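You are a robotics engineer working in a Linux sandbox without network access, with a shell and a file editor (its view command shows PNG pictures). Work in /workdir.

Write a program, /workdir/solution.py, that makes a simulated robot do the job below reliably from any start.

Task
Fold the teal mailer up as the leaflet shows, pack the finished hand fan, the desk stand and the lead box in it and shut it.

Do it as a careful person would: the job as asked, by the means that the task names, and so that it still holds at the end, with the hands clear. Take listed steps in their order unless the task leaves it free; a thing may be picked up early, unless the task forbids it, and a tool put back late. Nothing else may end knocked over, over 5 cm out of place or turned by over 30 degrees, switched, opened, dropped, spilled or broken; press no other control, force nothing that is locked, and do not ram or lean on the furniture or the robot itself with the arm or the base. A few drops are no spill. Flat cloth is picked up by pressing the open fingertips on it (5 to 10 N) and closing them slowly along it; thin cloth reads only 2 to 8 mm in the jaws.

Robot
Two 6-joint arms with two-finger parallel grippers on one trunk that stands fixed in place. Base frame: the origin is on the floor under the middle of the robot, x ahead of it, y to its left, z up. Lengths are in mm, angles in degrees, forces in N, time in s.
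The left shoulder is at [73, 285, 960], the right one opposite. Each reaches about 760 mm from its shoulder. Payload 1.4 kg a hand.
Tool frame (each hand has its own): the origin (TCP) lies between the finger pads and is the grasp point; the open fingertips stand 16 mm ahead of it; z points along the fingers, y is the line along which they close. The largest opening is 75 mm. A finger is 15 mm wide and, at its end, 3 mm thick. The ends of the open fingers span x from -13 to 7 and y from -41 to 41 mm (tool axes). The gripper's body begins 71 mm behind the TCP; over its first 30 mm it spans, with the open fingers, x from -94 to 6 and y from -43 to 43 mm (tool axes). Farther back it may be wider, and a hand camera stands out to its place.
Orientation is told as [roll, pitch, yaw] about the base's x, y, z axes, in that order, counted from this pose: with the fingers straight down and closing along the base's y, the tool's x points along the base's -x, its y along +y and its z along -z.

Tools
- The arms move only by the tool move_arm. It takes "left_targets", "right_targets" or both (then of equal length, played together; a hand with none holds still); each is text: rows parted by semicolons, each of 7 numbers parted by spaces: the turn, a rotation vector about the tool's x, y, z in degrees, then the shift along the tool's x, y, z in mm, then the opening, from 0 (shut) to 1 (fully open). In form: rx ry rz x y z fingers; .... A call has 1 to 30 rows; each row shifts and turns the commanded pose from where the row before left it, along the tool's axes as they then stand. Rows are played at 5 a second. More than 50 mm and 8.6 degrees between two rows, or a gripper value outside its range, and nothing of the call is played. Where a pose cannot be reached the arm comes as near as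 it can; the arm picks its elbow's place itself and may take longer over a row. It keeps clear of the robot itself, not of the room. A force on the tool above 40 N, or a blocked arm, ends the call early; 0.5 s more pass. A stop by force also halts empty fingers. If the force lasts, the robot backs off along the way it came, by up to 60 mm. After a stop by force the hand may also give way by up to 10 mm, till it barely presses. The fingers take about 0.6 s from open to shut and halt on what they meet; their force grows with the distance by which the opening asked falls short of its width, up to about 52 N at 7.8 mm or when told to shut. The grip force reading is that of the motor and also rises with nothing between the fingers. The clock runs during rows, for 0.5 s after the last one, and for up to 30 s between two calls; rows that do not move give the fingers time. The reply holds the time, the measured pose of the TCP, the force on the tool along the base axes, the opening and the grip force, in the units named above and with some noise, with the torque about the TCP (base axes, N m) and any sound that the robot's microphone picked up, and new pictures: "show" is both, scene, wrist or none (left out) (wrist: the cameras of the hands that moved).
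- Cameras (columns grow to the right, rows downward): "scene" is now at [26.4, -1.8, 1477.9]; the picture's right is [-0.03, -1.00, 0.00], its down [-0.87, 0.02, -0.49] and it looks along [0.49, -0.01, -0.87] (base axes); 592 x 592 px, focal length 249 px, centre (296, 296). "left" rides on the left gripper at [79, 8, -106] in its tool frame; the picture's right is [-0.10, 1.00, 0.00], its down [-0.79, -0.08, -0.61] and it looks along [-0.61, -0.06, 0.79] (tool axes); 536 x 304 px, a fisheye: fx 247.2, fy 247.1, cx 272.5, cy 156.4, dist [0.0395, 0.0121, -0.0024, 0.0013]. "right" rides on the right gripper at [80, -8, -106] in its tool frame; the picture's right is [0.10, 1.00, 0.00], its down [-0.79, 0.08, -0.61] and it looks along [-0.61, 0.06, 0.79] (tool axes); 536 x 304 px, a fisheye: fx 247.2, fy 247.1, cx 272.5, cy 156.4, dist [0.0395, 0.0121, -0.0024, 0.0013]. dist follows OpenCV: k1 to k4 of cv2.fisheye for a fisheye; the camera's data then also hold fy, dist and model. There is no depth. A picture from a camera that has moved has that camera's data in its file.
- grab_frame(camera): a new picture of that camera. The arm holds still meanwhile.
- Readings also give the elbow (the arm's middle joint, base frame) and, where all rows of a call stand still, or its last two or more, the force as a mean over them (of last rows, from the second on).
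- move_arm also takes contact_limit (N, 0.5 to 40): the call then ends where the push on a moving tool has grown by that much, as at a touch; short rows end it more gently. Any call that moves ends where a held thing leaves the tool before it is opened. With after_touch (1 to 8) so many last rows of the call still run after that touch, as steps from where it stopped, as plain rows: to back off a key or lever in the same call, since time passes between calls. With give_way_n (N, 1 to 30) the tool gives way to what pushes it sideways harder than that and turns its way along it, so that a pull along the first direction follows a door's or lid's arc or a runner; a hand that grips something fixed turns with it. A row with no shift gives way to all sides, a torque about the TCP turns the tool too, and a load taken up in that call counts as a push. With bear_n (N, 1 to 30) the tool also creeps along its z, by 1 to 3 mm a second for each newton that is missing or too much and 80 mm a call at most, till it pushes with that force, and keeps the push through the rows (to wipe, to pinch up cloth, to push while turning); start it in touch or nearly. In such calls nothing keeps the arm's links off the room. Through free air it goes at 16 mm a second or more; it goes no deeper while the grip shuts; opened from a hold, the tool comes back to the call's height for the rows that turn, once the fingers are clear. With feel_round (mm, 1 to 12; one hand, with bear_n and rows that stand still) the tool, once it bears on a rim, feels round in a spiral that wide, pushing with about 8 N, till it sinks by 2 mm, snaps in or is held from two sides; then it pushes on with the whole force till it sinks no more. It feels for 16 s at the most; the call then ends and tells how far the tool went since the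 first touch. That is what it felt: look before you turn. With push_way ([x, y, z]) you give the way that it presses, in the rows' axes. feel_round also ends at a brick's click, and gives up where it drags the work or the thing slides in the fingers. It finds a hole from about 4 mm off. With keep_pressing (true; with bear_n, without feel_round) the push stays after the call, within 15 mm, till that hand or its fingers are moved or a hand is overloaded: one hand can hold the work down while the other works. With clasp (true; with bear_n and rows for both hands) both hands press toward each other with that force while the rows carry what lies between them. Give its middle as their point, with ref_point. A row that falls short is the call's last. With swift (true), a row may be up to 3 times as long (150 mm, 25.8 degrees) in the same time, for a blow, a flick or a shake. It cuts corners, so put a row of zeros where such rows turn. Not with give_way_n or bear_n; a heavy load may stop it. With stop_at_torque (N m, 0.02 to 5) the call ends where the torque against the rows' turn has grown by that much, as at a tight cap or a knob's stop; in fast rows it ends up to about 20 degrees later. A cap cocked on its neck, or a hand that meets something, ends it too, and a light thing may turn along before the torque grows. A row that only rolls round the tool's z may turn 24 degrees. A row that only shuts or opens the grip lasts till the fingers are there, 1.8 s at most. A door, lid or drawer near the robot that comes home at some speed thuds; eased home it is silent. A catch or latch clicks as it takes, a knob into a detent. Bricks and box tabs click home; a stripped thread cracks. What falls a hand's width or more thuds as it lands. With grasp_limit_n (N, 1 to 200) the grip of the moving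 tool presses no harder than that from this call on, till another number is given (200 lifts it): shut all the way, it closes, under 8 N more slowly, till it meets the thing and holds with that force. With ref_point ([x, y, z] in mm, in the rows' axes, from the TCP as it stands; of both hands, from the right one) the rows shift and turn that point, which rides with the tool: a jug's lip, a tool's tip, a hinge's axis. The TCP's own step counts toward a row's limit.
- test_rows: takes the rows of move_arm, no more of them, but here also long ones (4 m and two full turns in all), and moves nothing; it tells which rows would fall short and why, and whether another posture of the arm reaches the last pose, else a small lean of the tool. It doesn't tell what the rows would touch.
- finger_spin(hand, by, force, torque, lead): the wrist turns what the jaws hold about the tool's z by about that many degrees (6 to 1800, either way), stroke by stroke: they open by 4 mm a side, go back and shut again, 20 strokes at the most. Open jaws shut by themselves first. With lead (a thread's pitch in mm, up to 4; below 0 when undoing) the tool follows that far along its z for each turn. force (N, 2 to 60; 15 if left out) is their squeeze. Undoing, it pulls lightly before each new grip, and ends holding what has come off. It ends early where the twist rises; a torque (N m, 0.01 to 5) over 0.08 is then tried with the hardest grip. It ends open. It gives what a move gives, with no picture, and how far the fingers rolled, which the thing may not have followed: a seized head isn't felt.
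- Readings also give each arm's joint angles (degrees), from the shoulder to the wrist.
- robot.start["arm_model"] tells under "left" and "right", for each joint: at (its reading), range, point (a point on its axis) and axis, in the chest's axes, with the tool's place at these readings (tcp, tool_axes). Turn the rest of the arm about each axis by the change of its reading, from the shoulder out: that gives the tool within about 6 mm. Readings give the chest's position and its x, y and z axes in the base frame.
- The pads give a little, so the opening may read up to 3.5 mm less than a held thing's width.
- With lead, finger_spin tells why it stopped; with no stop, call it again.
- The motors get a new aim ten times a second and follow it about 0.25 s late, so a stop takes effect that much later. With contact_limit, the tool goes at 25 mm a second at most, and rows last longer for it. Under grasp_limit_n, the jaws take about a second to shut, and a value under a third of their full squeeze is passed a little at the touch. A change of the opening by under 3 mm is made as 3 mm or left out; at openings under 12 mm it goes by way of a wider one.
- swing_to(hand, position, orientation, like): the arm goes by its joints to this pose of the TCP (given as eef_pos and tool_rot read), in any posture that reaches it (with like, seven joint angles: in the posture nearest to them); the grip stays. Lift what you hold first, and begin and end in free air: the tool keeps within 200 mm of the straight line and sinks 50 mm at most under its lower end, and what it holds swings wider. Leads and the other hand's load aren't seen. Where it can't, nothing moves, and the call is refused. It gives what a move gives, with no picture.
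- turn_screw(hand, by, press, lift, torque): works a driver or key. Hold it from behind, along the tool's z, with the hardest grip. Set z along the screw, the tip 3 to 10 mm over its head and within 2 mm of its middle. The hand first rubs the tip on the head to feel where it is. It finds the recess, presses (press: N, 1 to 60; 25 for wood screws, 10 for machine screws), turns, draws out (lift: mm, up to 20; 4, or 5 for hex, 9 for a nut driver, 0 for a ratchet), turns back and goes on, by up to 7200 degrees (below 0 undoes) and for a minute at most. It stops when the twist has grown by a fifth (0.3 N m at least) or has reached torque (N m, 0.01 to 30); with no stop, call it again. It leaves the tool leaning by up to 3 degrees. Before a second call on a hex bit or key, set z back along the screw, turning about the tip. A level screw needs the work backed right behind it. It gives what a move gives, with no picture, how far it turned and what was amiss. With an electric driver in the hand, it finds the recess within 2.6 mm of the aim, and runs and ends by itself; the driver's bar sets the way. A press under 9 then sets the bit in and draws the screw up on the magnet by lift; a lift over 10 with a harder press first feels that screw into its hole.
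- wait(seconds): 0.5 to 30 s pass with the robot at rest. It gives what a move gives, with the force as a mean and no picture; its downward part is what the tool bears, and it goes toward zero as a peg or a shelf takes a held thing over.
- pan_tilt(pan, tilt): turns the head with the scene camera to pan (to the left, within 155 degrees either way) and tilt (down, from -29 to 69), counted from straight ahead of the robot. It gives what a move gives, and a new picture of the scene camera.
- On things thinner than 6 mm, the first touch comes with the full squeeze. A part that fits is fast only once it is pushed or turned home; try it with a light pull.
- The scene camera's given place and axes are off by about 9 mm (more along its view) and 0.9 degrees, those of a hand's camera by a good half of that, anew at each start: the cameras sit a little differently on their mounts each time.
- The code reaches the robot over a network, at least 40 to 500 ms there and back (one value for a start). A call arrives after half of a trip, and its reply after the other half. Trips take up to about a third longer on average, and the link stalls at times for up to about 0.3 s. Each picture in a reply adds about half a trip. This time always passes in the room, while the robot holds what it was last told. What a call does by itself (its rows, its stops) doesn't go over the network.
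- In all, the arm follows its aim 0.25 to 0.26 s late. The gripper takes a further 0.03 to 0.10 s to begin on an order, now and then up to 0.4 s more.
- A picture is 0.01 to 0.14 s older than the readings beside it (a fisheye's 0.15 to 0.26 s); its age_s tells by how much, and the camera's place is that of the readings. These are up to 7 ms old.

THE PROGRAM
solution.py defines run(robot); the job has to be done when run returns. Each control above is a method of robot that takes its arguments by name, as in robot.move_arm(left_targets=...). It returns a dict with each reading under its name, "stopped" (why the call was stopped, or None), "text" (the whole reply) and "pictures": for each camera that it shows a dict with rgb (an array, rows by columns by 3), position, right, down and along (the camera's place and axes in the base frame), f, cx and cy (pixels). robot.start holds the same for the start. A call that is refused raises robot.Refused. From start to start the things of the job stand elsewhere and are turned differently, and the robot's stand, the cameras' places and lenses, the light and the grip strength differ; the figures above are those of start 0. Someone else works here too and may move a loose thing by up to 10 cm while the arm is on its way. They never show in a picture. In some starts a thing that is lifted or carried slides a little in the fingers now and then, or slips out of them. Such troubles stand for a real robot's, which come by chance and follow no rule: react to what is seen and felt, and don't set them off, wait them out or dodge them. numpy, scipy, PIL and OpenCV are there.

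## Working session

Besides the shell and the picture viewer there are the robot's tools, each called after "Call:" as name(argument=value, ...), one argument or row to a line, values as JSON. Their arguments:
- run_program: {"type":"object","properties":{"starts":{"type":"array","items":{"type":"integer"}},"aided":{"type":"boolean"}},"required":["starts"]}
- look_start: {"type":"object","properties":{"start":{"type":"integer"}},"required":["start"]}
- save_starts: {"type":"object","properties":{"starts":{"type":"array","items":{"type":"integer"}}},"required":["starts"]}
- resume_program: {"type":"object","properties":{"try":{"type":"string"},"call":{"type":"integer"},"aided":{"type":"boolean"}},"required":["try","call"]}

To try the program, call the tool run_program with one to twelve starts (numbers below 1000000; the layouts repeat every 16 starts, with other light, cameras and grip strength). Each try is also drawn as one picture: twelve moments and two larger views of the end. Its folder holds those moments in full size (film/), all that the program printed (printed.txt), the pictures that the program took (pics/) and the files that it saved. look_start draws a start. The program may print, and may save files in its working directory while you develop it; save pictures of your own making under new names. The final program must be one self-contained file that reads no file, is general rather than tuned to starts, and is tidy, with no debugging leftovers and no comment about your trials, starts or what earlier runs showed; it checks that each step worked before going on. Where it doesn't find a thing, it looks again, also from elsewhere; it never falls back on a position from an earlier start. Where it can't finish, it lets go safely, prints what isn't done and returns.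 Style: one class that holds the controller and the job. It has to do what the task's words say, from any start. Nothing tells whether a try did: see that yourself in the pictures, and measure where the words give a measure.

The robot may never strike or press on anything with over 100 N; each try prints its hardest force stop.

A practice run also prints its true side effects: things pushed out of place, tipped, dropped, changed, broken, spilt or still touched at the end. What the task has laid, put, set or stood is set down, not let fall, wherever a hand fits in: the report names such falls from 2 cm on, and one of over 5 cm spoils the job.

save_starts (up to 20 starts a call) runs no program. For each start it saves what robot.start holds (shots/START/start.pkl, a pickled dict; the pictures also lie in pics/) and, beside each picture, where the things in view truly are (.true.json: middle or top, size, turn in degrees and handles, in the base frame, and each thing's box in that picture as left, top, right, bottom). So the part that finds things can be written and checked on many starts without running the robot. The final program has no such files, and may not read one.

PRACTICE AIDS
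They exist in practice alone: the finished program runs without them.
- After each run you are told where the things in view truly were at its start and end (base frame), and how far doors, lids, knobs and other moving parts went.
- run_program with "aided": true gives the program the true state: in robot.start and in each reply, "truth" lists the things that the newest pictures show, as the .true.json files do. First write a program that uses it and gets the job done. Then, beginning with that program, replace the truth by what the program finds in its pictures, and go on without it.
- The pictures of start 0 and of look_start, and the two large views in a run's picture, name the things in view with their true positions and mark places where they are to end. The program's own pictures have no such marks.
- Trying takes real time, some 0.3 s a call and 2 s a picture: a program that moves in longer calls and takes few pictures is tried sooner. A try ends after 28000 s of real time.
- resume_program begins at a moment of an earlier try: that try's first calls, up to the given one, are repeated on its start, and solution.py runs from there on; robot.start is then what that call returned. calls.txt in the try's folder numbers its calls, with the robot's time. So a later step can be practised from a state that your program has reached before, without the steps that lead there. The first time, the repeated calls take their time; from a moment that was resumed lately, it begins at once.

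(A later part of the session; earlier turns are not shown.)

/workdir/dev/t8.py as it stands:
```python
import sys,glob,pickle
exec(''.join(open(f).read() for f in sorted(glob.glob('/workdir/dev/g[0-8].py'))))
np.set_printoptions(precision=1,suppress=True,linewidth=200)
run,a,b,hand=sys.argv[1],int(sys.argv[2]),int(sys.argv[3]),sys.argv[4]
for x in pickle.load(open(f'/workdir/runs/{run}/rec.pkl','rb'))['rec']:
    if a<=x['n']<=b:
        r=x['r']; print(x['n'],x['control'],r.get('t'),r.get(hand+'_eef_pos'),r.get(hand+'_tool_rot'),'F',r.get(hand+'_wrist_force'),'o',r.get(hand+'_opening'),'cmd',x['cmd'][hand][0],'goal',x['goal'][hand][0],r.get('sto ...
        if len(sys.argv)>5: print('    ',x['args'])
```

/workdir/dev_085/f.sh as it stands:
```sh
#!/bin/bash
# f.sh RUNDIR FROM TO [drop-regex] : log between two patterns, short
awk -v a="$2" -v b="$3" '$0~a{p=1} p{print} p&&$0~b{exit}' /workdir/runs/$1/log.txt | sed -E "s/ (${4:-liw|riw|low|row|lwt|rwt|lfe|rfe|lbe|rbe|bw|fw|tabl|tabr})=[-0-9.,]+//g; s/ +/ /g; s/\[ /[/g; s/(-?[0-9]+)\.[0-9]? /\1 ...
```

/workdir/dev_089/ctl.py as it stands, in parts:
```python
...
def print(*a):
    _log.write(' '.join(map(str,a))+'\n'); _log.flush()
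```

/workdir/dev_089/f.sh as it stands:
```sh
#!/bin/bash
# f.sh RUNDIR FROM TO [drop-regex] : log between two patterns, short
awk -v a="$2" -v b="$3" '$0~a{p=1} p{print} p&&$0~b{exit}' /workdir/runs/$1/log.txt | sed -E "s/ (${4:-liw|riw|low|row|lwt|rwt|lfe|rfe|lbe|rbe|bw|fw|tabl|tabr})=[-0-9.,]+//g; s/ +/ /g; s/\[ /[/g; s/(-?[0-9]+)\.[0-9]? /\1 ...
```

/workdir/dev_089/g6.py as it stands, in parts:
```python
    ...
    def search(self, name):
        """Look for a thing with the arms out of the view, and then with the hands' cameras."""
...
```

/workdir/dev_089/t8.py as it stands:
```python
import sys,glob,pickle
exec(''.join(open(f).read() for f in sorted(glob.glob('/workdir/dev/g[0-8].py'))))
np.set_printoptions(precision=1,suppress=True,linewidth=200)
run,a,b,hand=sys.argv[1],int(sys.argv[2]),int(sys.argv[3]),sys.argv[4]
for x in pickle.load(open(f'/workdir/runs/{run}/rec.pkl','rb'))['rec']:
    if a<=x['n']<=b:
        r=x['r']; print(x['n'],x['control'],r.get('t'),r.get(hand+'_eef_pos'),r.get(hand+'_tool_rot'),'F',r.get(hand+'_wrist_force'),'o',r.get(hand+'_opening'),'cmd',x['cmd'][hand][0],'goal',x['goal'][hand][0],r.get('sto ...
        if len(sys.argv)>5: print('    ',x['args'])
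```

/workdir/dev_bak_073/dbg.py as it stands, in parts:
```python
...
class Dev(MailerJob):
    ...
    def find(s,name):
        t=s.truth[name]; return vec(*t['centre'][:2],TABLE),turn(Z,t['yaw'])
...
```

```bash
cd /workdir && echo >> dev/g2.py && cat > /tmp/q.py <<'E'
import glob,re,sys
for d in sorted(glob.glob(f'runs/{sys.argv[1]}_start*')):
    L=open(d+'/log.txt').read()
    if 'MARK fold_walls' not in L: continue
    seg=L[L.find('MARK fold_walls'):]
    ears=[];last=None
    for l in seg.split('\n'):
        m=re.search(r'\] ear (-?1) (-?\d+)',l)
        if m: last=m[2]
        if 'ear left' in l: ears.append(last)
    dress=re.findall(r'back=(\d+)([+-]\d+) lid=(-?\d+)([+-]\d+) \|',seg[:seg.find('first side')])
    fe=re.findall(r'([lr][fb]e)=(-?\d+)',seg[seg.find('grip says'):].split('\n')[1])
    sq=re.findall(r'squeezed.*o=([\d.]+)',seg); pr=re.findall(r'pressed ([\d.]+) (\d)',seg)
    A=re.findall(r'\] (A[^:]*):',seg)
    fl=re.findall(r'flap=(-?\d+)([+-]\d+)',seg); 
    wg=re.findall(r'left_wing=(-?\d+)([+-]\d+) right_wing=(-?\d+)([+-]\d+) lid=(-?\d+)([+-]\d+)',seg)
    print(d[5:].replace('start',''),'ears',*ears,'dress',[(int(a)+int(b),int(c)+int(e)) for a,b,c,e in dress],'sq',*sq,'pr',*['/'.join(p) for p in pr],'A',A[-3:],'flap',[int(a)+int(b) for a,b in fl],'w',[(int(w[0])+int(w[1]),int(w[2])+int(w[3]),int(w[4])+int(w[5])) for w in wg[1:]])
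E
python3 /tmp/q.py 089; W=150 dev/f.sh 089_start34 "MARK pack_things" "MARK end" xx; grep -h "#" runs/089_start*/log.txt | grep -v "start36" | sed -E 's/# [0-9]+ //; s/row [0-9]+/row/g; s/[0-9.]+ (mm|deg)/n \1/g' | cut -c1-120 | sort | uniq -c | sort -rn | head -20
```

```text
089_23 ears 158 164 158 165 dress [(91, 3)] sq 8.4 8.4 pr 13/2 13/2 A ['A'] flap [-2, 66, 67, 67, 90] w [(63, 68, 8), (86, 90, 33)]
089_29 ears 157 162 160 140 dress [(91, 4)] sq 8.4 8.4 pr 13/2 13/2 A ['A'] flap [0, 67, 67, 66, 90] w [(65, 68, 5), (86, 89, 33)]
089_30 ears 158 163 158 163 dress [(88, 7)] sq 8.3 8.3 pr 13/2 13/2 A ['A'] flap [-1, 67, 68, 63, 90] w [(66, 69, 3), (86, 87, 32)]
089_31 ears 159 163 156 156 dress [(90, 4)] sq 8.2 8.2 pr 13/2 13/2 A ['A'] flap [-3, 66, 66, 65, 90] w [(65, 68, 5), (87, 88, 33)]
089_32 ears 157 162 156 162 dress [(90, 5)] sq 8.3 8.3 pr 13/2 13/2 A ['A'] flap [0, 67, 67, 67, 90] w [(63, 69, 4), (86, 87, 33)]
089_33 ears 157 164 156 167 dress [(90, 6)] sq 8.4 8.4 pr 13/2 13/2 A ['A'] flap [-1, 67, 66, 69, 90] w [(65, 66, 4), (86, 90, 35)]
089_34 ears 161 164 158 167 dress [(88, 4)] sq 8.3 8.3 pr 13/2 13/2 A ['A'] flap [-2, 66, 66, 67, 90] w [(66, 69, 2), (86, 89, 34)]
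089_35 ears 160 161 156 164 dress [(90, 5)] sq 8.3 8.6 pr 13/2 13/2 A ['A'] flap [-2, 67, 67, 68, 90] w [(65, 69, 5), (86, 87, 34)]
089_37 ears 157 161 160 167 dress [(88, 4)] sq 8.4 8.6 pr 13/2 13/2 A ['A'] flap [-2, 67, 67, 67, 90] w [(64, 67, 5), (88, 87, 32)]
089_38 ears 160 162 159 164 dress [(90, 5)] sq 8.4 8.4 pr 13/2 13/2 A ['A'] flap [1, 67, 68, 67, 90] w [(65, 69, 5), (86, 89, 35)]
089_40 ears 160 163 156 165 dress [(90, 6)] sq 8.4 8.6 pr 13/2 13/2 A ['A'] flap [0, 66, 66, 70, 90] w [(66, 67, 5), (89, 88, 33)]
== MARK pack_things call 373 t 769.4
 locate[375] d= [1 -1] 0 q 0.67 0.05 | box 391 -42 -2 0 fw=89 liw=97 low=90 lwt=82 riw=99 row=90 rwt=80 tabl=105.8,0 tabr=105.9,0.7
[378] side wall: r [-30 -110 37] e=[-0 -0 -2] F=[-0 -0 1] o=8.6
 locate[381] d= [1 -2] 0 q 0.48 0.03 | box 431 -22 2 0 bw=89 fw=89 liw=97 low=90 lwt=82 row=90 rwt=80 tabl=105.8,0 tabr=106.0,0.6
 locate[384] d= [1 -2] 0 q 0.49 0.03 lid=0+2 flap=-1-1 | box 431 -22 2 0 bw=89 fw=89 liw=97 low=90 lwt=82 row=90 rwt=80 tabl=105.8,0 tabr=106.0,0.6
[387] flap: l [58 58 211] e=[-0 0 -3] F=[-3 1 0] o=2.1
[389] held: l [89 60 178] e=[3 2 -1] F=[-4 0 3] o=2.1
 locate[393] d= [1 -2 ] -0 q 0.48 0.04 lid=-2+3 flap=66+0 | box 432 -22 3 0 bw=88 fw=89 liw=97 low=90 lwt=82 row=90 rwt=80 tf=66 tabl=105.8,0 tabr=106
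== MARK flap call 395 t 827.2
 locate[397] d= [1 -1] -0 q 0.61 0.05 left_wing=1+1 right_wing=-1-5 lid=-2+3 | box 432 -22 3 0 fw=89 liw=97 low=90 lwt=82 riw=100 row=90 rwt=80 tf=66 
[400] wings: l [62 138 135] e=[-0 2 -0] F=[-1 1 4] o=2.1
 r [66 -134 133] e=[-1 1 -3] F=[3 -3 0] o=2.1
[403] held: l [32 88 135] e=[1 -1 -0] F=[0 1 2] o=2.1
 r [31 -123 128] e=[-4 -1 -7] F=[1 0 -1] o=2.1
[406] held: l [30 123 129] e=[-2 4 -6] F=[2 -0 -1] o=2.1
 r [32 -87 134] e=[1 2 -1 ] F=[-0 -2 2] o=2.1
 locate[410] d= [2 -1] 0 q 0 0.05 left_wing=61+5 right_wing=64+5 lid=-2+4 | box 435 -25 3 0 fw=90 liw=97 lwing=61 low=90 lwt=82 riw=100 rwing=64 row=9
== MARK wings call 410 t 870.3
[412] in: l [22 93 150] e=[-5 -8 0] F=[-5 1 -0] o=55.1
 r [27 -90 149] e=[-0 11 -0] F=[-4 -0 0] o=54.9
[413] 20: l [-10 92 139] e=[-14 -9 4] F=[3 2 1] o=39.5
 r [-7 -87 140 ] e=[-11 13 5] F=[3 -1 0] o=39.3
[414] 42: l [-34 91 110] e=[-17 -10 3] F=[2 1 1] o=39.5
 r [-31 -88 108] e=[-14 13 1] F=[2 -1 0] o=39.3
[416] 66: l [-37 93 66] e=[-11 -0 -5] F=[0 1 3] o=39.5
 r [-36 -89 67] e=[-10 5 -4 ] F=[0 -2 4] o=39.3
 locate[419] d= [1 -2] -0 q 0.63 0.05 left_wing=86+0 right_wing=64+25 lid=31+3 flap=66+0 | box 413 -25 4 0 fw=90 liw=97 lwing=86 low=90 lwt=82 l=31 ri
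== MARK wings in call 419 t 897.9
 locate[423] d= [1 -2] -0 q 0.63 0.05 | box 413 -25 4 0 fw=90 liw=97 lwing=86 low=90 lwt=82 l=31 rfe=90 riw=100 rwing=86 row=90 rwt=80 tf=66 tabl=105.
 locate[423] d= [0 -2] 0 q 0 0.05 lid=31-0 flap=66+1 | box 413 -25 4 0 fw=90 liw=97 lwing=86 low=90 lwt=82 l=31 rfe=90 riw=100 rwing=86 row=90 rwt=80 
[423] side view: l [-6 216 114] e=[0 0 -0] F=[-0 0 1] o=74.9
[425] A: l [-35 2 151] e=[-0 2 -2 ] F=[0 0 1] o=54.1
[430] 47 [112 48] [75 -8 34] [0 -1 -0 -1 1 0 ]: l [-39 3 110] e=[-1 3 -2 ] F=[-5 0 1] o=51.5
[434] 53 [103 50] [73 -9 34] [0 -0 -0 0 -1 0 ]: l [-32 -1 103] e=[10 -1 2] F=[-2 2 0] o=51.5
[438] 60 [105 56] [72 -8 34] [1 -0 0 0 -3 0]: l [-37 -3 93] e=[7 -3 4] F=[-2 3 4] o=51.7
[442] 66 [105 62] [72 -8 35 ] [1 0 0 2 -4 1]: l [-39 -4 83 ] e=[7 -4 5] F=[0 -0 5] o=52.0
[443] 72 [111 71] [73 -8 35] [1 0 0 2 -4 1]: l [-46 -0 65] e=[0 -0 0] F=[0 -0 2] o=51.7
[444] turned: l [12 -1 93] e=[15 -1 7] F=[-0 1 4] o=72.5
[446] pressed: l [4 1 67] e=[10 1 -1 ] F=[-0 0 10] o=74.9
[448] off: l [-16 127 210] e=[2 -2 0] F=[1 -1 1] o=54.1
 locate[452] d= [0 -1] -0 q 0.17 0.04 | box 416 -24 3 0 fw=89 liw=97 lwing=89 low=90 lwt=82 l=91 rfe=90 riw=100 rwing=89 row=90 rwt=80 tf=88 tabl=105.
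 locate[452] d= [0 -3 ] -0 q 0.47 0.03 lid=91-3 flap=88+2 | box 416 -24 3 0 fw=89 liw=97 lwing=89 low=90 lwt=82 l=91 rfe=90 riw=100 rwing=89 row=90 rw
[452] side view: l [-18 212 114 ] e=[1 -2 -1 ] F=[0 -0 1] o=74.9
== MARK shut call 452 t 956.9
The mailer is folded, packed and shut.
[456 968s] end: l [-157 460 205] e=[-2 -2 1] F=[-1 -0 -0] o=74 | box 416 -24 3 0 liw=97 low=90 lwt=82 riw=100 row=90 rwt=80 tabl=105.8,0 tabr=105.9,0.
 items {' fan': (-16, -4, 25, -88, 0), 'tand': (59, 46, 16, 93, 0), ' box': (44, -47, 14, -90, 0)}
== MARK end call 456 t 967.9
     21   heard: click, click
      9   stopped in row (right hand): the held thing left the tool; 
      8   stopped in row (left hand): the held thing left the tool; 
      8   right hand out of reach, row (row: the arm would meet the robot's body; short by n mm and n degrees)
      3   the left forearm leant on something, up to 17 N
      2   the left forearm leant on something, up to 16 N
      1   the left forearm leant on something, up to 11 N
      1   stopped in row (right hand): the arm was blocked; 
      1   stopped in row (left hand):  at 40 N ; 
      1   right hand out of reach, row (row: the arm would meet the robot's body; short by n mm and n degrees) stopped in row (r
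      1   left hand out of reach, row (row: the arm would meet the robot's body; short by n mm and n degrees)
      1   heard: click, click stopped in row (right hand):  at 40 N ; 
```

```bash
cd /workdir && grep -H -B1 -A1 "leant" runs/08[569]_start*/log.txt | sed -E 's/runs.//; s/.log.txt//; s/ +/ /g' | cut -c1-170 | head -70; sed -n '/def tuck_flap/,/def shut_lid/p' dev/g5.py | head -12
```

```text
085_start0-[265 406s] over: l [-28.2 95.4 70.8] e=[-5. -6.6 -7.1] r=2.3 F=[-2.1 2.2 2. ] o=74.9 | box 377 -58 741 -3 0 bw=86 fw=90 lbe=89 lfe=92 liw=11 lwing=-2 low=85 lw
085_start0: # 266 the left forearm leant on something, up to 4 N
085_start0-[268 408s] astride: l [-28.9 108. 51.1] e=[-6. 3.5 -4.5] r=1.8 F=[ 0.8 -3.4 2.2] o=70.9 | box 377 -57 741 -3 0 bw=86 fw=90 lbe=89 liw=46 lwing=-2 low=87 lwt=83
--
089_start29-[237] ear left: l [ -0.1 183.1 97.3] e=[-0.1 -1.9 2.3] r=1.0 F=[-0. -0.2 -1.3] o=0.0
089_start29: # 239 the left forearm leant on something, up to 11 N
089_start29-[239] ear -1 123: l [-5.4 89.2 55.3] e=[23. 6.2 10.3] r=4.8 F=[-1.2 3.9 1.8] o=0.0
089_start29: # 240 the left forearm leant on something, up to 16 N
089_start29-[240] ear -1 128: l [-5.5 82.7 60.7] e=[34.3 10.3 15.7] r=7.3 F=[-0.1 5.2 1.5] o=0.0
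089_start29: # 241 the left forearm leant on something, up to 17 N
089_start29-[241] ear -1 140: l [-16.9 77.7 60.6] e=[37. 11.3 15.6] r=8.0 F=[2.9 4.2 2.3] o=0.0
089_start29: # 242 the left forearm leant on something, up to 17 N
089_start29: # 243 the left forearm leant on something, up to 17 N
089_start29-[243] ear -1: l [-27.8 77.7 58.4] e=[40.4 12.2 13.4] r=8.7 F=[4.1 4.3 1.2] o=0.0
089_start29: # 244 the left forearm leant on something, up to 16 N
089_start29-[244] ear left: l [ -2.1 188.5 93.4] e=[-2.1 3.5 -1.6] r=1.9 F=[-1.5 -0.9 -0.1] o=0.0
    def tuck_flap(self):
        """Bend the flap in till it passes the front wall, while the other hand backs the box, and press the lid home."""
        def backstop(force):
            return self.way('right', (73, 11, 40), lean, 0, (-force, 0, 0))

        def found():
            x, _, z = self.where('left', (0, -27, 16)) - self.on_lid(0, (0, 0, 0))
            return math.hypot(x, z), math.degrees(math.atan2(-x, z)) - 19

        way, lean, start = self.on_flap, (51, -5, 25), self.angles['lid'] - 6
        behind = [self.way('right', point, lean, 0) for point in ((90, 170, 110), (100, 22, 48))]
        above = self.way('left', (-20, 130, 210), (20, 10, 90), 0.72)
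```

```bash
cd /workdir; ls dev | head -100; python3 dev/t8.py 089_start29 232 248 left
```

```text
all.py
base.py
cal.py
cal2.py
cal3.py
cal4.py
cal5.py
cal6.py
cal7.py
cl.py
clr.py
col.py
ctl.py
dbg.py
e1.py
e10.py
e11.py
e12.py
e13.py
e14.py
e15.py
e16.py
e17.py
e18.py
e19.py
e2.py
e20.py
e21.py
e22.py
e22_ok.py
e3.py
e30.py
e31.py
e4.py
e40.py
e5.py
e50.py
e6.py
e7.py
e8.py
e9.py
ends.py
f.sh
final.py
fit0.py
fit1.py
fitf.py
fitk.py
fitk2.py
fitk3.py
fits.pkl
g0.py
g1.py
g2.py
g3.py
g4.py
g5.py
g6.py
g7.py
geo.py
jq.py
kin.py
layouts.pkl
lg.sh
mar.py
mk.py
mk.sh
mock.py
off.py
offs.pkl
old_g2_a.txt
old_g2_b.txt
ov.py
peek.py
plan.py
res.sh
retry.sh
rr.py
sheet.py
short.py
sights
sim.py
sub.py
summ.py
t.py
t2.py
t3.py
t4.py
t5.py
t6.py
t7.py
t8.py
t9.py
t_ik.py
tips.py
tk.py
tp.py
tr.py
tv.py
vis.py
232 move_arm 474.0 [490.8, 324.3, 800.5] [-55.3, -11.4, 25.2] F [-1.6, -2.0, 0.7] o 0.0 cmd [502.3 326.1 795.4] goal [494.6 322.  799.2] None
233 move_arm 478.6 [400.2, 199.9, 786.5] [-57.0, 0.9, 40.5] F [-1.5, 1.1, 1.4] o 0.0 cmd [409.3 197.8 785.4] goal [397.2 197.  781.1] None
234 move_arm 480.2 [414.8, 191.3, 785.9] [-57.1, 1.7, 42.5] F [-2.7, 1.4, 0.4] o 0.0 cmd [427.6 190.  787.9] goal [408.7 186.6 781.1] None
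235 move_arm 481.3 [416.3, 189.4, 783.7] [-56.2, 2.9, 43.1] F [-1.9, 1.2, 2.1] o 0.0 cmd [421.4 187.5 779.7] goal [413.2 184.1 781.1] None
236 wait 485.2 [415.2, 188.4, 782.0] [-55.4, 3.9, 43.1] F [-1.6, 0.4, 1.0] o 0.0 cmd [421.4 187.5 779.7] goal [413.2 184.1 781.1] None
237 move_arm 488.4 [366.7, 292.4, 849.9] [-29.9, -20.7, 10.3] F [0.0, -0.2, -1.3] o 0.0 cmd [368.6 295.8 853.8] goal [368.9 294.9 848.2] None
238 move_arm 490.5 [263.4, 309.1, 817.1] [-16.5, -11.0, 6.6] F [1.3, 1.6, -0.7] o 0.0 cmd [271.1 309.4 815.7] goal [268.1 310.1 818.1] None
239 move_arm 494.9 [364.3, 194.6, 808.2] [-12.9, -10.5, 7.8] F [-1.3, 3.9, 1.8] o 0.0 cmd [329.6 183.  795.6] goal [346.5 188.4 800.6] None
240 move_arm 496.4 [364.7, 188.1, 813.8] [-12.3, -9.2, 9.0] F [-0.2, 5.2, 1.5] o 0.0 cmd [315.5 175.2 795.7] goal [336.3 177.3 800.8] None
241 move_arm 498.0 [358.2, 181.6, 814.4] [-13.2, -10.6, 10.1] F [2.8, 4.3, 2.3] o 0.0 cmd [307.7 169.8 797.9] goal [322.2 171.  800.8] None
242 move_arm 499.5 [347.5, 181.4, 812.4] [-13.2, -11.2, 10.7] F [3.7, 4.7, 2.8] o 0.0 cmd [292.9 171.9 797. ] goal [308.  169.7 800.8] None
243 wait 503.4 [347.1, 181.2, 812.1] [-13.2, -11.2, 10.6] F [4.0, 4.4, 1.2] o 0.0 cmd [292.9 171.9 797. ] goal [308.  169.7 800.8] None
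244 move_arm 506.7 [364.5, 296.5, 846.2] [-28.3, -20.3, 10.0] F [-1.5, -0.9, -0.1] o 0.0 cmd [365.4 293.4 847. ] goal [368.9 294.9 848.2] None
245 move_arm 508.7 [339.6, 399.5, 861.0] [-53.1, -6.3, 9.9] F [-0.9, -1.5, -1.0] o 0.0 cmd [336.3 394.3 867.4] goal [335.7 395.2 859.6] None
246 move_arm 510.0 [332.5, 395.0, 869.3] [-55.3, -5.0, 9.0] F [-3.2, -2.3, 0.7] o 0.0 cmd [336.3 394.3 867.4] goal [335.7 395.2 859.6] None
247 move_arm 513.2 [339.5, 347.4, 762.7] [-54.0, -5.9, 8.9] F [1.6, 1.2, -1.7] o 0.0 cmd [347.9 344.9 768.4] goal [336.8 343.3 761.6] None
248 move_arm 514.7 [343.5, 344.1, 770.8] [-53.4, -7.1, 9.3] F [2.0, 2.7, -1.8] o 0.0 cmd [347.6 338.5 778.5] goal [336.9 337.3 771.6] None
```

```bash
cd /workdir; cat dev/g3.py
```

```text
    def note_grip(self, hand, hinged=True):
        """Note how the hand lies on the front wall, or on a fixed wall, while the floor is on the table."""
        p, R = self.pose(hand)
        R = self.axes().T @ R
        normal = R[:, 1] * np.sign(R[0, 1])
        T = turn(Y, math.degrees(math.atan2(normal[0], normal[2]))) if hinged else np.eye(3)
        self.grip = hand, T.T @ (self.to_box(p) - FRONT_CREASE), T.T @ R, hinged

    def follow_grip(self):
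        """Tell the mailer's place from the hand that holds it."""
        hand, p, R, _ = self.grip
        place, axes = self.pose(hand)
        across = axes @ R.T @ Y
        self.yaw = math.degrees(math.atan2(-across[0], across[1]))
        self.origin = (place - axes @ R.T @ p - self.axes() @ FRONT_CREASE) * (1, 1, 0) + TABLE * Z
        self.debug('  grip says', self.origin, round(self.yaw, 1))

    def steady(self, wall=88, down=8, heel=0):
        """The waypoint of the hand that holds the mailer; heel lifts the left side."""
        _, p, R, hinged = self.grip
        T, H, edge = turn(Y, wall * hinged), turn(X, heel), vec(0, -113 * np.sign(heel), 0)
        return self.at(edge + H @ (FRONT_CREASE + T @ p - edge), H @ T @ R, 0, -down * Z, (0, 0, 0))

    def steer(self, *points, **options):
        return self.move(**{self.grip[0]: points}, **options)

    def shift_box(self, x, y):
        """Slide the mailer to a place by its front wall, square to the robot."""
        self.steer(self.steady(down=2), step=10)
        self.origin, self.yaw = vec(x, y, TABLE), 0.0
        self.steer(self.steady(down=2), self.steady(), step=14)
        self.locate()
        self.note_grip(self.grip[0], self.grip[3])
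        self.steer(self.steady())

    def raise_front_wall(self, hand):
        """Tip the mailer back by its lid, take the front wall, set the floor down and bend the wall past upright."""
        other, way = OTHER[hand], self.on_front_wall
        self.let_go()
        self.origin, self.yaw = self.work + (-18, 10 * SIDE[hand], 0), 0.0
        self.go(other, *[self.on_wing(a, np.interp(a, (38, 80), (25, 0)), 21) for a in (78, 64, 50, 38)], step=14)
        self.note_step('tipped', other)
        away = [self.way(other, *self.on_wing(38, 25, 21, 0.3, back=back)) for back in (0, 0, 50)]
        self.angles.update({'floor': 35, 'back': 72, 'lid': 2, other + '_wing': 22})
        for _ in range(3):
            self.locate(floor=12, back=12)
            tilt = self.angles['floor']
            if tilt < 15:
                raise RuntimeError('the mailer does not tip back')
            bend = 56 - tilt
            self.go(hand, way(bend, 0.9, back=70, tilt=tilt, flat=0.8 * bend), step=40)
            self.go(hand, way(bend, 0.9, tilt=tilt, flat=0.8 * bend), step=12)
            if self.pinch(way(bend, tilt=tilt, flat=0.4 * bend), hand):
                break
            self.go(hand, *[way(bend, 0.9, back=back, tilt=tilt, flat=0.8 * bend) for back in (0, 0, 0, 70)], step=14)
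        else:
            raise RuntimeError('the front wall was missed')
        self.note_step('front pinch', hand)
        self.move(**{other: away + [self.way(other, (110, 290, 170), (35, 10, 20))]}, step=25)
        self.go(hand, *[way(90 - (90 - bend) * t / tilt, tilt=t, push=(0, 0, 9 * t / tilt - 9)) for t in np.linspace(tilt, 0, 5)[1:]], step=12)
        self.angles.update({'floor': 0, 'front': 88, other + '_wing': 12})
        self.locate(back=6, **{other + '_wing': 10})
        self.note_grip(hand)
        self.note_step('down', hand)
        self.steer(*[self.steady(a, 9) for a in (90, 100, 108)], step=10)
        self.call('wait', seconds=5)
        self.steer(self.steady(100, 6), self.steady(90, 4), step=14)
        self.note_step('fw 90', hand)
        if self.reading[hand + '_opening'] < 1:
            raise RuntimeError('the front wall slipped out of the fingers')

    def fold_ear(self, hand, end, far=158):
        """Push the back ear (end 1) or the front ear (end -1) far in, so that it springs back to square."""
        def way(a, radius=44, up=0.0, force=0.0):
            along, inward = vec(-end * sind(a), cosd(a), 0), vec(-end * cosd(a), -sind(a), 0)
            lean = [np.interp(a, (0, 90, 150), part) for part in zip(*leans)]
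            return vec(64 * end, 109.8, height + up) + radius * along - 7 * inward, lean, 0, force * inward

        def short():
            x, y, _ = self.where(hand) * (-end, SIDE[hand], 1) + (64, -109.8, 0)
            return far + 90 - (math.degrees(math.atan2(x, y) + math.asin(ahead / max(math.hypot(x, y), 20))) + 90) % 360

        leans = [(46, 30, -15), (43, 34, -32), (42, 36, -40)] if end > 0 else [(14, 14, 0), (12, 20, 0), (8, 6, 0)]
        height, ahead, clear = (32, 1.5, 127) if end > 0 else (45, 15, 103)
        behind = [((clear * end, 205, height + 18), leans[0]), ((clear * end, 152, height), leans[0])]
        for _ in range(3):
            self.go(hand, ((60 * end, 235, 115), leans[0], 0), behind[0], step=35)
            aim = far - 22
            self.go(hand, behind[1], *[way(a, force=1 + a / 100) for a in np.linspace(0, aim, 10)], step=14)
            for _ in range(3):
                self.note_step(f'ear {end} {far - short():.0f}', hand)
                if not 2 < short() < 60:
                    break
                aim += min(short(), 20)
                self.go(hand, way(aim, force=2.5), step=6)
            self.call('wait', seconds=3)
            missing = short()
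            self.note_step(f'ear {end}', hand, cam=1)
            way_out = [way(120), way(90, up=15)] if missing < 90 else behind[::-1]
            self.go(hand, *way_out, ((0, 185, 95), (25, 24, 0)), step=20)
            self.note_step('ear left', hand)
            if missing < 12:
                return
        raise RuntimeError(f'an ear on the {hand} does not fold in')

    def fold_ears(self, hand):
        self.fold_ear(hand, 1)
        self.fold_ear(hand, -1)
        self.angles.update({hand + '_back_ear': 90, hand + '_front_ear': 90})

    def dress_back_wall(self, hand):
        """Set the back wall upright again where folding the ears has pushed it back."""
        way = self.on_wing
        self.steer(self.steady(70))
        self.follow_grip()
        self.angles.update({'front': 70, 'back': 72, 'lid': 2, hand + '_wing': 4})
        for far in (100, 108, 116):
            self.pinch_wing(hand, 21)
            lid = -np.clip(2 * self.angles['lid'] - 10, 0, 25)
            self.go(hand, *[way(a, -4, 21, push=2 * vec(-sind(a), 0, cosd(a)), lid=lid) for a in np.linspace(80, far, 4)], step=12)
            self.call('wait', seconds=4)
            self.note_step('dress', hand)
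            self.go(hand, *[way(a, -4, 21, 0.8) for a in (100, 100, 92, 84)], step=12)
            self.go(hand, way(84, 0, 21, 0.8, back=65), ((50, 230, 160), (55, 15, 10), 0.8), ((0, 280, 120), (52, 10, 0), 0), step=25)
            self.angles.update({'back': 85, 'lid': 2, hand + '_wing': 3})
            self.locate(back=6, lid=3)
            self.note_step('dressed', hand)
            if self.angles['back'] + 0.6 * min(self.angles['lid'], 5) > 85:
                return
        raise RuntimeError('the back wall does not stay upright')

    def roll_side_wall(self, hand):
        """Raise a side panel, roll its inner wall over the ears and squeeze it home."""
        def way(outer, top, lean, opening=0.0, reach=43.0, force=0.0, off=3.0):
            angles = outer + top * vec(0, 0.5, 1)
            along = np.array([vec(0, cosd(a), sind(a)) for a in angles])
            normal = np.cross(X, along[2])
            point = vec(-22, 113.3, 1.5) + vec(65, 6.7, reach) @ along - off * normal
            return point, (lean, 18, 0), opening, force * normal, (0, -37.5 * opening, 16)

        lean, self.clicks = (52, 10, 0), 0
        self.go(hand, ((-35, 280, 110), lean, 0), step=35)
        self.steer(self.steady(70, 1, 8 * SIDE[hand]), step=14)
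        self.go(hand, ((-35, 275, 14), lean), ((-35, 228, 12), lean), step=14)
        self.note_step('under', hand, cam=1)
        self.move(**{hand: [self.way(hand, (-35, 222, 22), lean)], self.grip[0]: [self.steady(70, down=7)]}, step=10)
        self.note_step('lowered', hand, cam=1)
        self.go(hand, way(25, 6, 52, off=10), way(45, 18, 50, off=6), way(65, 28, 42, force=1), step=12)
        self.note_step('65', hand)
        self.go(hand, way(82, 38, 32, force=1), step=12)
        self.steer(self.steady(90, down=9), step=12)
        self.follow_grip()
        self.go(hand, way(90, 55, 18, 0.5, force=1.5), step=12)
        self.note_step('90', hand)
        self.go(hand, way(90, 75, 2, 0.9, force=2), way(90, 95, -12, 1, force=3), step=10)
        self.note_step('over', hand, cam=1)
        self.go(hand, way(90, 110, -12, 1, force=4), way(90, 122, -10, 0.95, force=4), step=8)
        self.note_step('astride', hand, cam=1)
        final = (-22, 110, 24), (0, 18, 0), 0, (0, 0, -3)
        self.go(hand, *[((-22, y, z), (lean, 18, 0), opening, (0, 0, -3))
                        for y, z, lean, opening in ((103, 32, -9, 0.8), (104, 29, -7, 0.62), (106, 26, -4, 0.42), (108, 24, -2, 0.22))], step=8)
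        self.note_step('closing', hand, cam=1)
        self.go(hand, final, final, final, step=8)
        self.note_step('squeezed', hand)
        if not 6.5 < self.reading[hand + '_opening'] < 11:
            raise RuntimeError(f'the {hand} side wall does not roll over its ears')
        self.angles.update({f'{hand}_{part}': 90 for part in ('outer', 'top', 'inner')})

    def click_side_wall(self, hand):
        """Press the pinched double wall down, with less and less of a squeeze, so that its tabs click into the floor."""
        lean = (0, 18, 0)
        for again in (False, True):
            if again:
                self.go(hand, *[((-22, 110, z), lean, 0.17) for z in (self.where(hand)[2], 38, 38)], step=8)
                self.pinch(((-22, 110, 38), lean, 0), hand)
            press = (-22, 110, self.where(hand)[2]), lean, 0, (0, 1.5, -25)
            self.go(hand, press, step=8)
            for limit in (13, 9.5, 7, 5):
                self.go(hand, press, press, grasp_limit_n=limit, insist=False)
                self.note_step(f'pressed {limit} {self.clicks}', hand)
                if self.clicks > 1 or self.where(hand)[2] < 12:
                    break
            self.move(**{hand: [(*self.pose(hand), 0, np.zeros(3))]}, grasp_limit_n=200, step=12)
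            self.note_step('relaxed', hand)
            if self.clicks > 1:
                break
        self.tabs_home[hand] = self.clicks

    def press_side_wall(self, hand):
        """Press on top of a side wall with the shut fingertips, till both of its tabs have clicked."""
        lean, self.clicks = (-3, 15, 75), self.tabs_home[hand]
        for x, force in ((-10, 20), (-20, 26), (5, 26), (-10, 30)):
            if self.clicks > 1:
                return
            self.locate()
            self.go(hand, ((x - 20, 200, 125), lean, 0), ((x - 8, 110, 110), lean), step=30)
            self.settle(hand)
            self.land(hand, (x, 109, 69), lean, 0, TIP)
            self.note_step('on top', hand)
            self.go(hand, ((x, 109, 68), lean, 0, (0, 0, -force)), step=6)
            self.note_step(f'topped {self.clicks}', hand)
            self.go(hand, ((x, 109, 69), lean), ((x - 8, 110, 110), lean), ((-30, 280, 130), (0, 10, 70)), step=18)
        if not self.clicks:
            raise RuntimeError(f'the tabs of the {hand} side wall do not click home')

    def hand_over(self, hand):
        """Hold the mailer by the finished side wall, and let go of the front wall."""
        other = OTHER[hand]
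        self.follow_grip()
        self.note_grip(hand, hinged=False)
        self.steer(self.steady())
        self.go(other, self.on_front_wall(90, 0.3), self.on_front_wall(90, 0.3), self.on_front_wall(90, 0.3, back=50), step=20)
        self.note_step('handed over', hand)

    def leave_side_wall(self, *hands):
        """Let go of finished side walls, and take the hands up and out to the sides."""
        for hand in hands:
            self.relax(hand)
        lean = (0, 28, 0)
        self.move(**{hand: [(*self.goal[hand], 0.35)] * 2 + [self.way(hand, *point) for point in (
            ((-36, 111, 48), lean), ((-50, 112, 88), lean), ((-50, 200, 105), lean), ((-30, 280, 130), (0, 10, 70), 1))] for hand in hands}, step=18)
```

```bash
cd /workdir; cat dev/g7.py; grep -n -B3 -A3 leant runs/089_start29/log.txt | cut -c1-420 | head -80
```

```text
    # ------------------------------------------------------------------ the job

    def prepare(self):
        """Calibrate, clear the table where the mailer is to be folded, and slide it there."""
        for hand in HANDS:
            self.swing(hand, vec(240, 430 * SIDE[hand], 960), DOWN)
        if not any(self.calibrate() for _ in range(3)):
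            raise RuntimeError('the cameras could not be calibrated on the mailer')
        self.survey()
        self.mark('surveyed')
        self.clear_room()
        self.rise(*HANDS)
        self.park(*HANDS)
        self.locate()
        self.mark('cleared')
        self.place_box(self.flat_place())

    def fold_walls(self):
        self.raise_back_wall(self.first)
        self.overbend_back_wall(self.first)
        self.mark('back wall')
        self.raise_front_wall(OTHER[self.first])
        self.shift_box(*self.work[:2] - (10, 0))

    def fold_sides(self):
        first, second = self.first, OTHER[self.first]
        self.fold_ears(first)
        self.dress_back_wall(first)
        self.roll_side_wall(first)
        self.click_side_wall(first)
        self.mark('first side')
        self.hand_over(first)
        self.fold_ears(second)
        self.roll_side_wall(second)
        self.click_side_wall(second)
        self.follow_grip()
        self.leave_side_wall(*HANDS)
        self.angles.update(front=90, back=89, lid=1, flap=1, left_wing=2, right_wing=2)
        if not self.locate():
            raise RuntimeError('the box does not stand as it should')
        self.note_step('sides left', 'left')
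        for hand in HANDS:
            self.press_side_wall(hand)

    def pack_things(self):
        for name in (STAND, LEAD_BOX, FAN):
            self.pack(name)

    def shut(self):
        for _ in range(3):
            self.hold_side_wall('right')
            self.shift_box(min(440, self.far - 215), -25)
            self.fold_flap('left')
            self.leave_side_wall('right')
            self.mark('flap')
            self.fold_wings()
            self.mark('wings')
            if self.tuck_wings():
                self.mark('wings in')
                return self.shut_lid()
        raise RuntimeError('the wings do not go into the box')

    def let_go_of_all(self):
        """Set down what is carried, open both hands and take them away."""
        if self.carried:
            hand = TAKER[self.carried]
            p, R = self.goal[hand]
            self.move(**{hand: [(p * (1, 1, 0) + (TABLE + 20) * Z, R)]}, step=8, insist=False, contact_limit=6)
            self.carried = None
        self.move(**{hand: [(*self.pose(hand), min(1, self.reading[hand + '_opening'] / 75 + 0.3), np.zeros(3))] * 3
                     for hand in HANDS})
        self.move(**{hand: [(p - 60 * R[:, 2], R)] for hand in HANDS for p, R in [self.goal[hand]]}, step=15)
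        self.rise(*HANDS)

    def do_job(self):
        """Go through the steps; where one cannot be done, let go and tell what is left."""
        steps = [('find the mailer and make room for it', self.prepare),
                 ('fold up the back and front walls', self.fold_walls),
                 ('fold in the ears and the side walls', self.fold_sides),
                 ('pack the desk stand, the lead box and the hand fan', self.pack_things),
                 ('tuck in the wings and the flap and shut the lid', self.shut)]
        try:
            while steps:
                steps[0][1]()
                self.mark(steps[0][1].__name__)
                steps.pop(0)
            print('The mailer is folded, packed and shut.')
        except Exception as trouble:
            self.traced(trouble)
            print(f'Stopped: {trouble}. Not done: ' + '; '.join(what for what, _ in steps) + '.')
            with contextlib.suppress(RuntimeError, self.robot.Refused):
                self.let_go_of_all()
        with contextlib.suppress(RuntimeError, self.robot.Refused):
            self.rise(*HANDS)
            self.park(*HANDS)
97-[235] ear 1 160: l [48.9 73.2 35.1] e=[4.7 3.3 3.1] r=1.5 F=[-1.9  1.2  2.1] o=0.0
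98-[236] ear 1: l [47.5 72.2 33.1] e=[3.3 2.3 1.1] r=0.7 F=[-1.6  0.4  1. ] o=0.0
99-[237] ear left: l [ -0.1 183.1  97.3] e=[-0.1 -1.9  2.3] r=1.0 F=[-0.  -0.2 -1.3] o=0.0
100:  # 239 the left forearm leant on something, up to 11 N
101-[239] ear -1 123: l [-5.4 89.2 55.3] e=[23.   6.2 10.3] r=4.8 F=[-1.2  3.9  1.8] o=0.0
102:  # 240 the left forearm leant on something, up to 16 N
103-[240] ear -1 128: l [-5.5 82.7 60.7] e=[34.3 10.3 15.7] r=7.3 F=[-0.1  5.2  1.5] o=0.0
104:  # 241 the left forearm leant on something, up to 17 N
105-[241] ear -1 140: l [-16.9  77.7  60.6] e=[37.  11.3 15.6] r=8.0 F=[2.9 4.2 2.3] o=0.0
106:  # 242 the left forearm leant on something, up to 17 N
107:  # 243 the left forearm leant on something, up to 17 N
108-[243] ear -1: l [-27.8  77.7  58.4] e=[40.4 12.2 13.4] r=8.7 F=[4.1 4.3 1.2] o=0.0
109:  # 244 the left forearm leant on something, up to 16 N
110-[244] ear left: l [ -2.1 188.5  93.4] e=[-2.1  3.5 -1.6] r=1.9 F=[-1.5 -0.9 -0.1] o=0.0
111-[247] under: l [-37.8 230.5   8.9] e=[-2.8  2.5 -3.1] r=0.9 F=[ 1.6  1.2 -1.7] o=0.0
112-[248] lowered: l [-33.4 227.5  16.8] e=[ 1.6  5.5 -5.2] r=1.5 F=[ 2.1  2.7 -1.8] o=0.0
```

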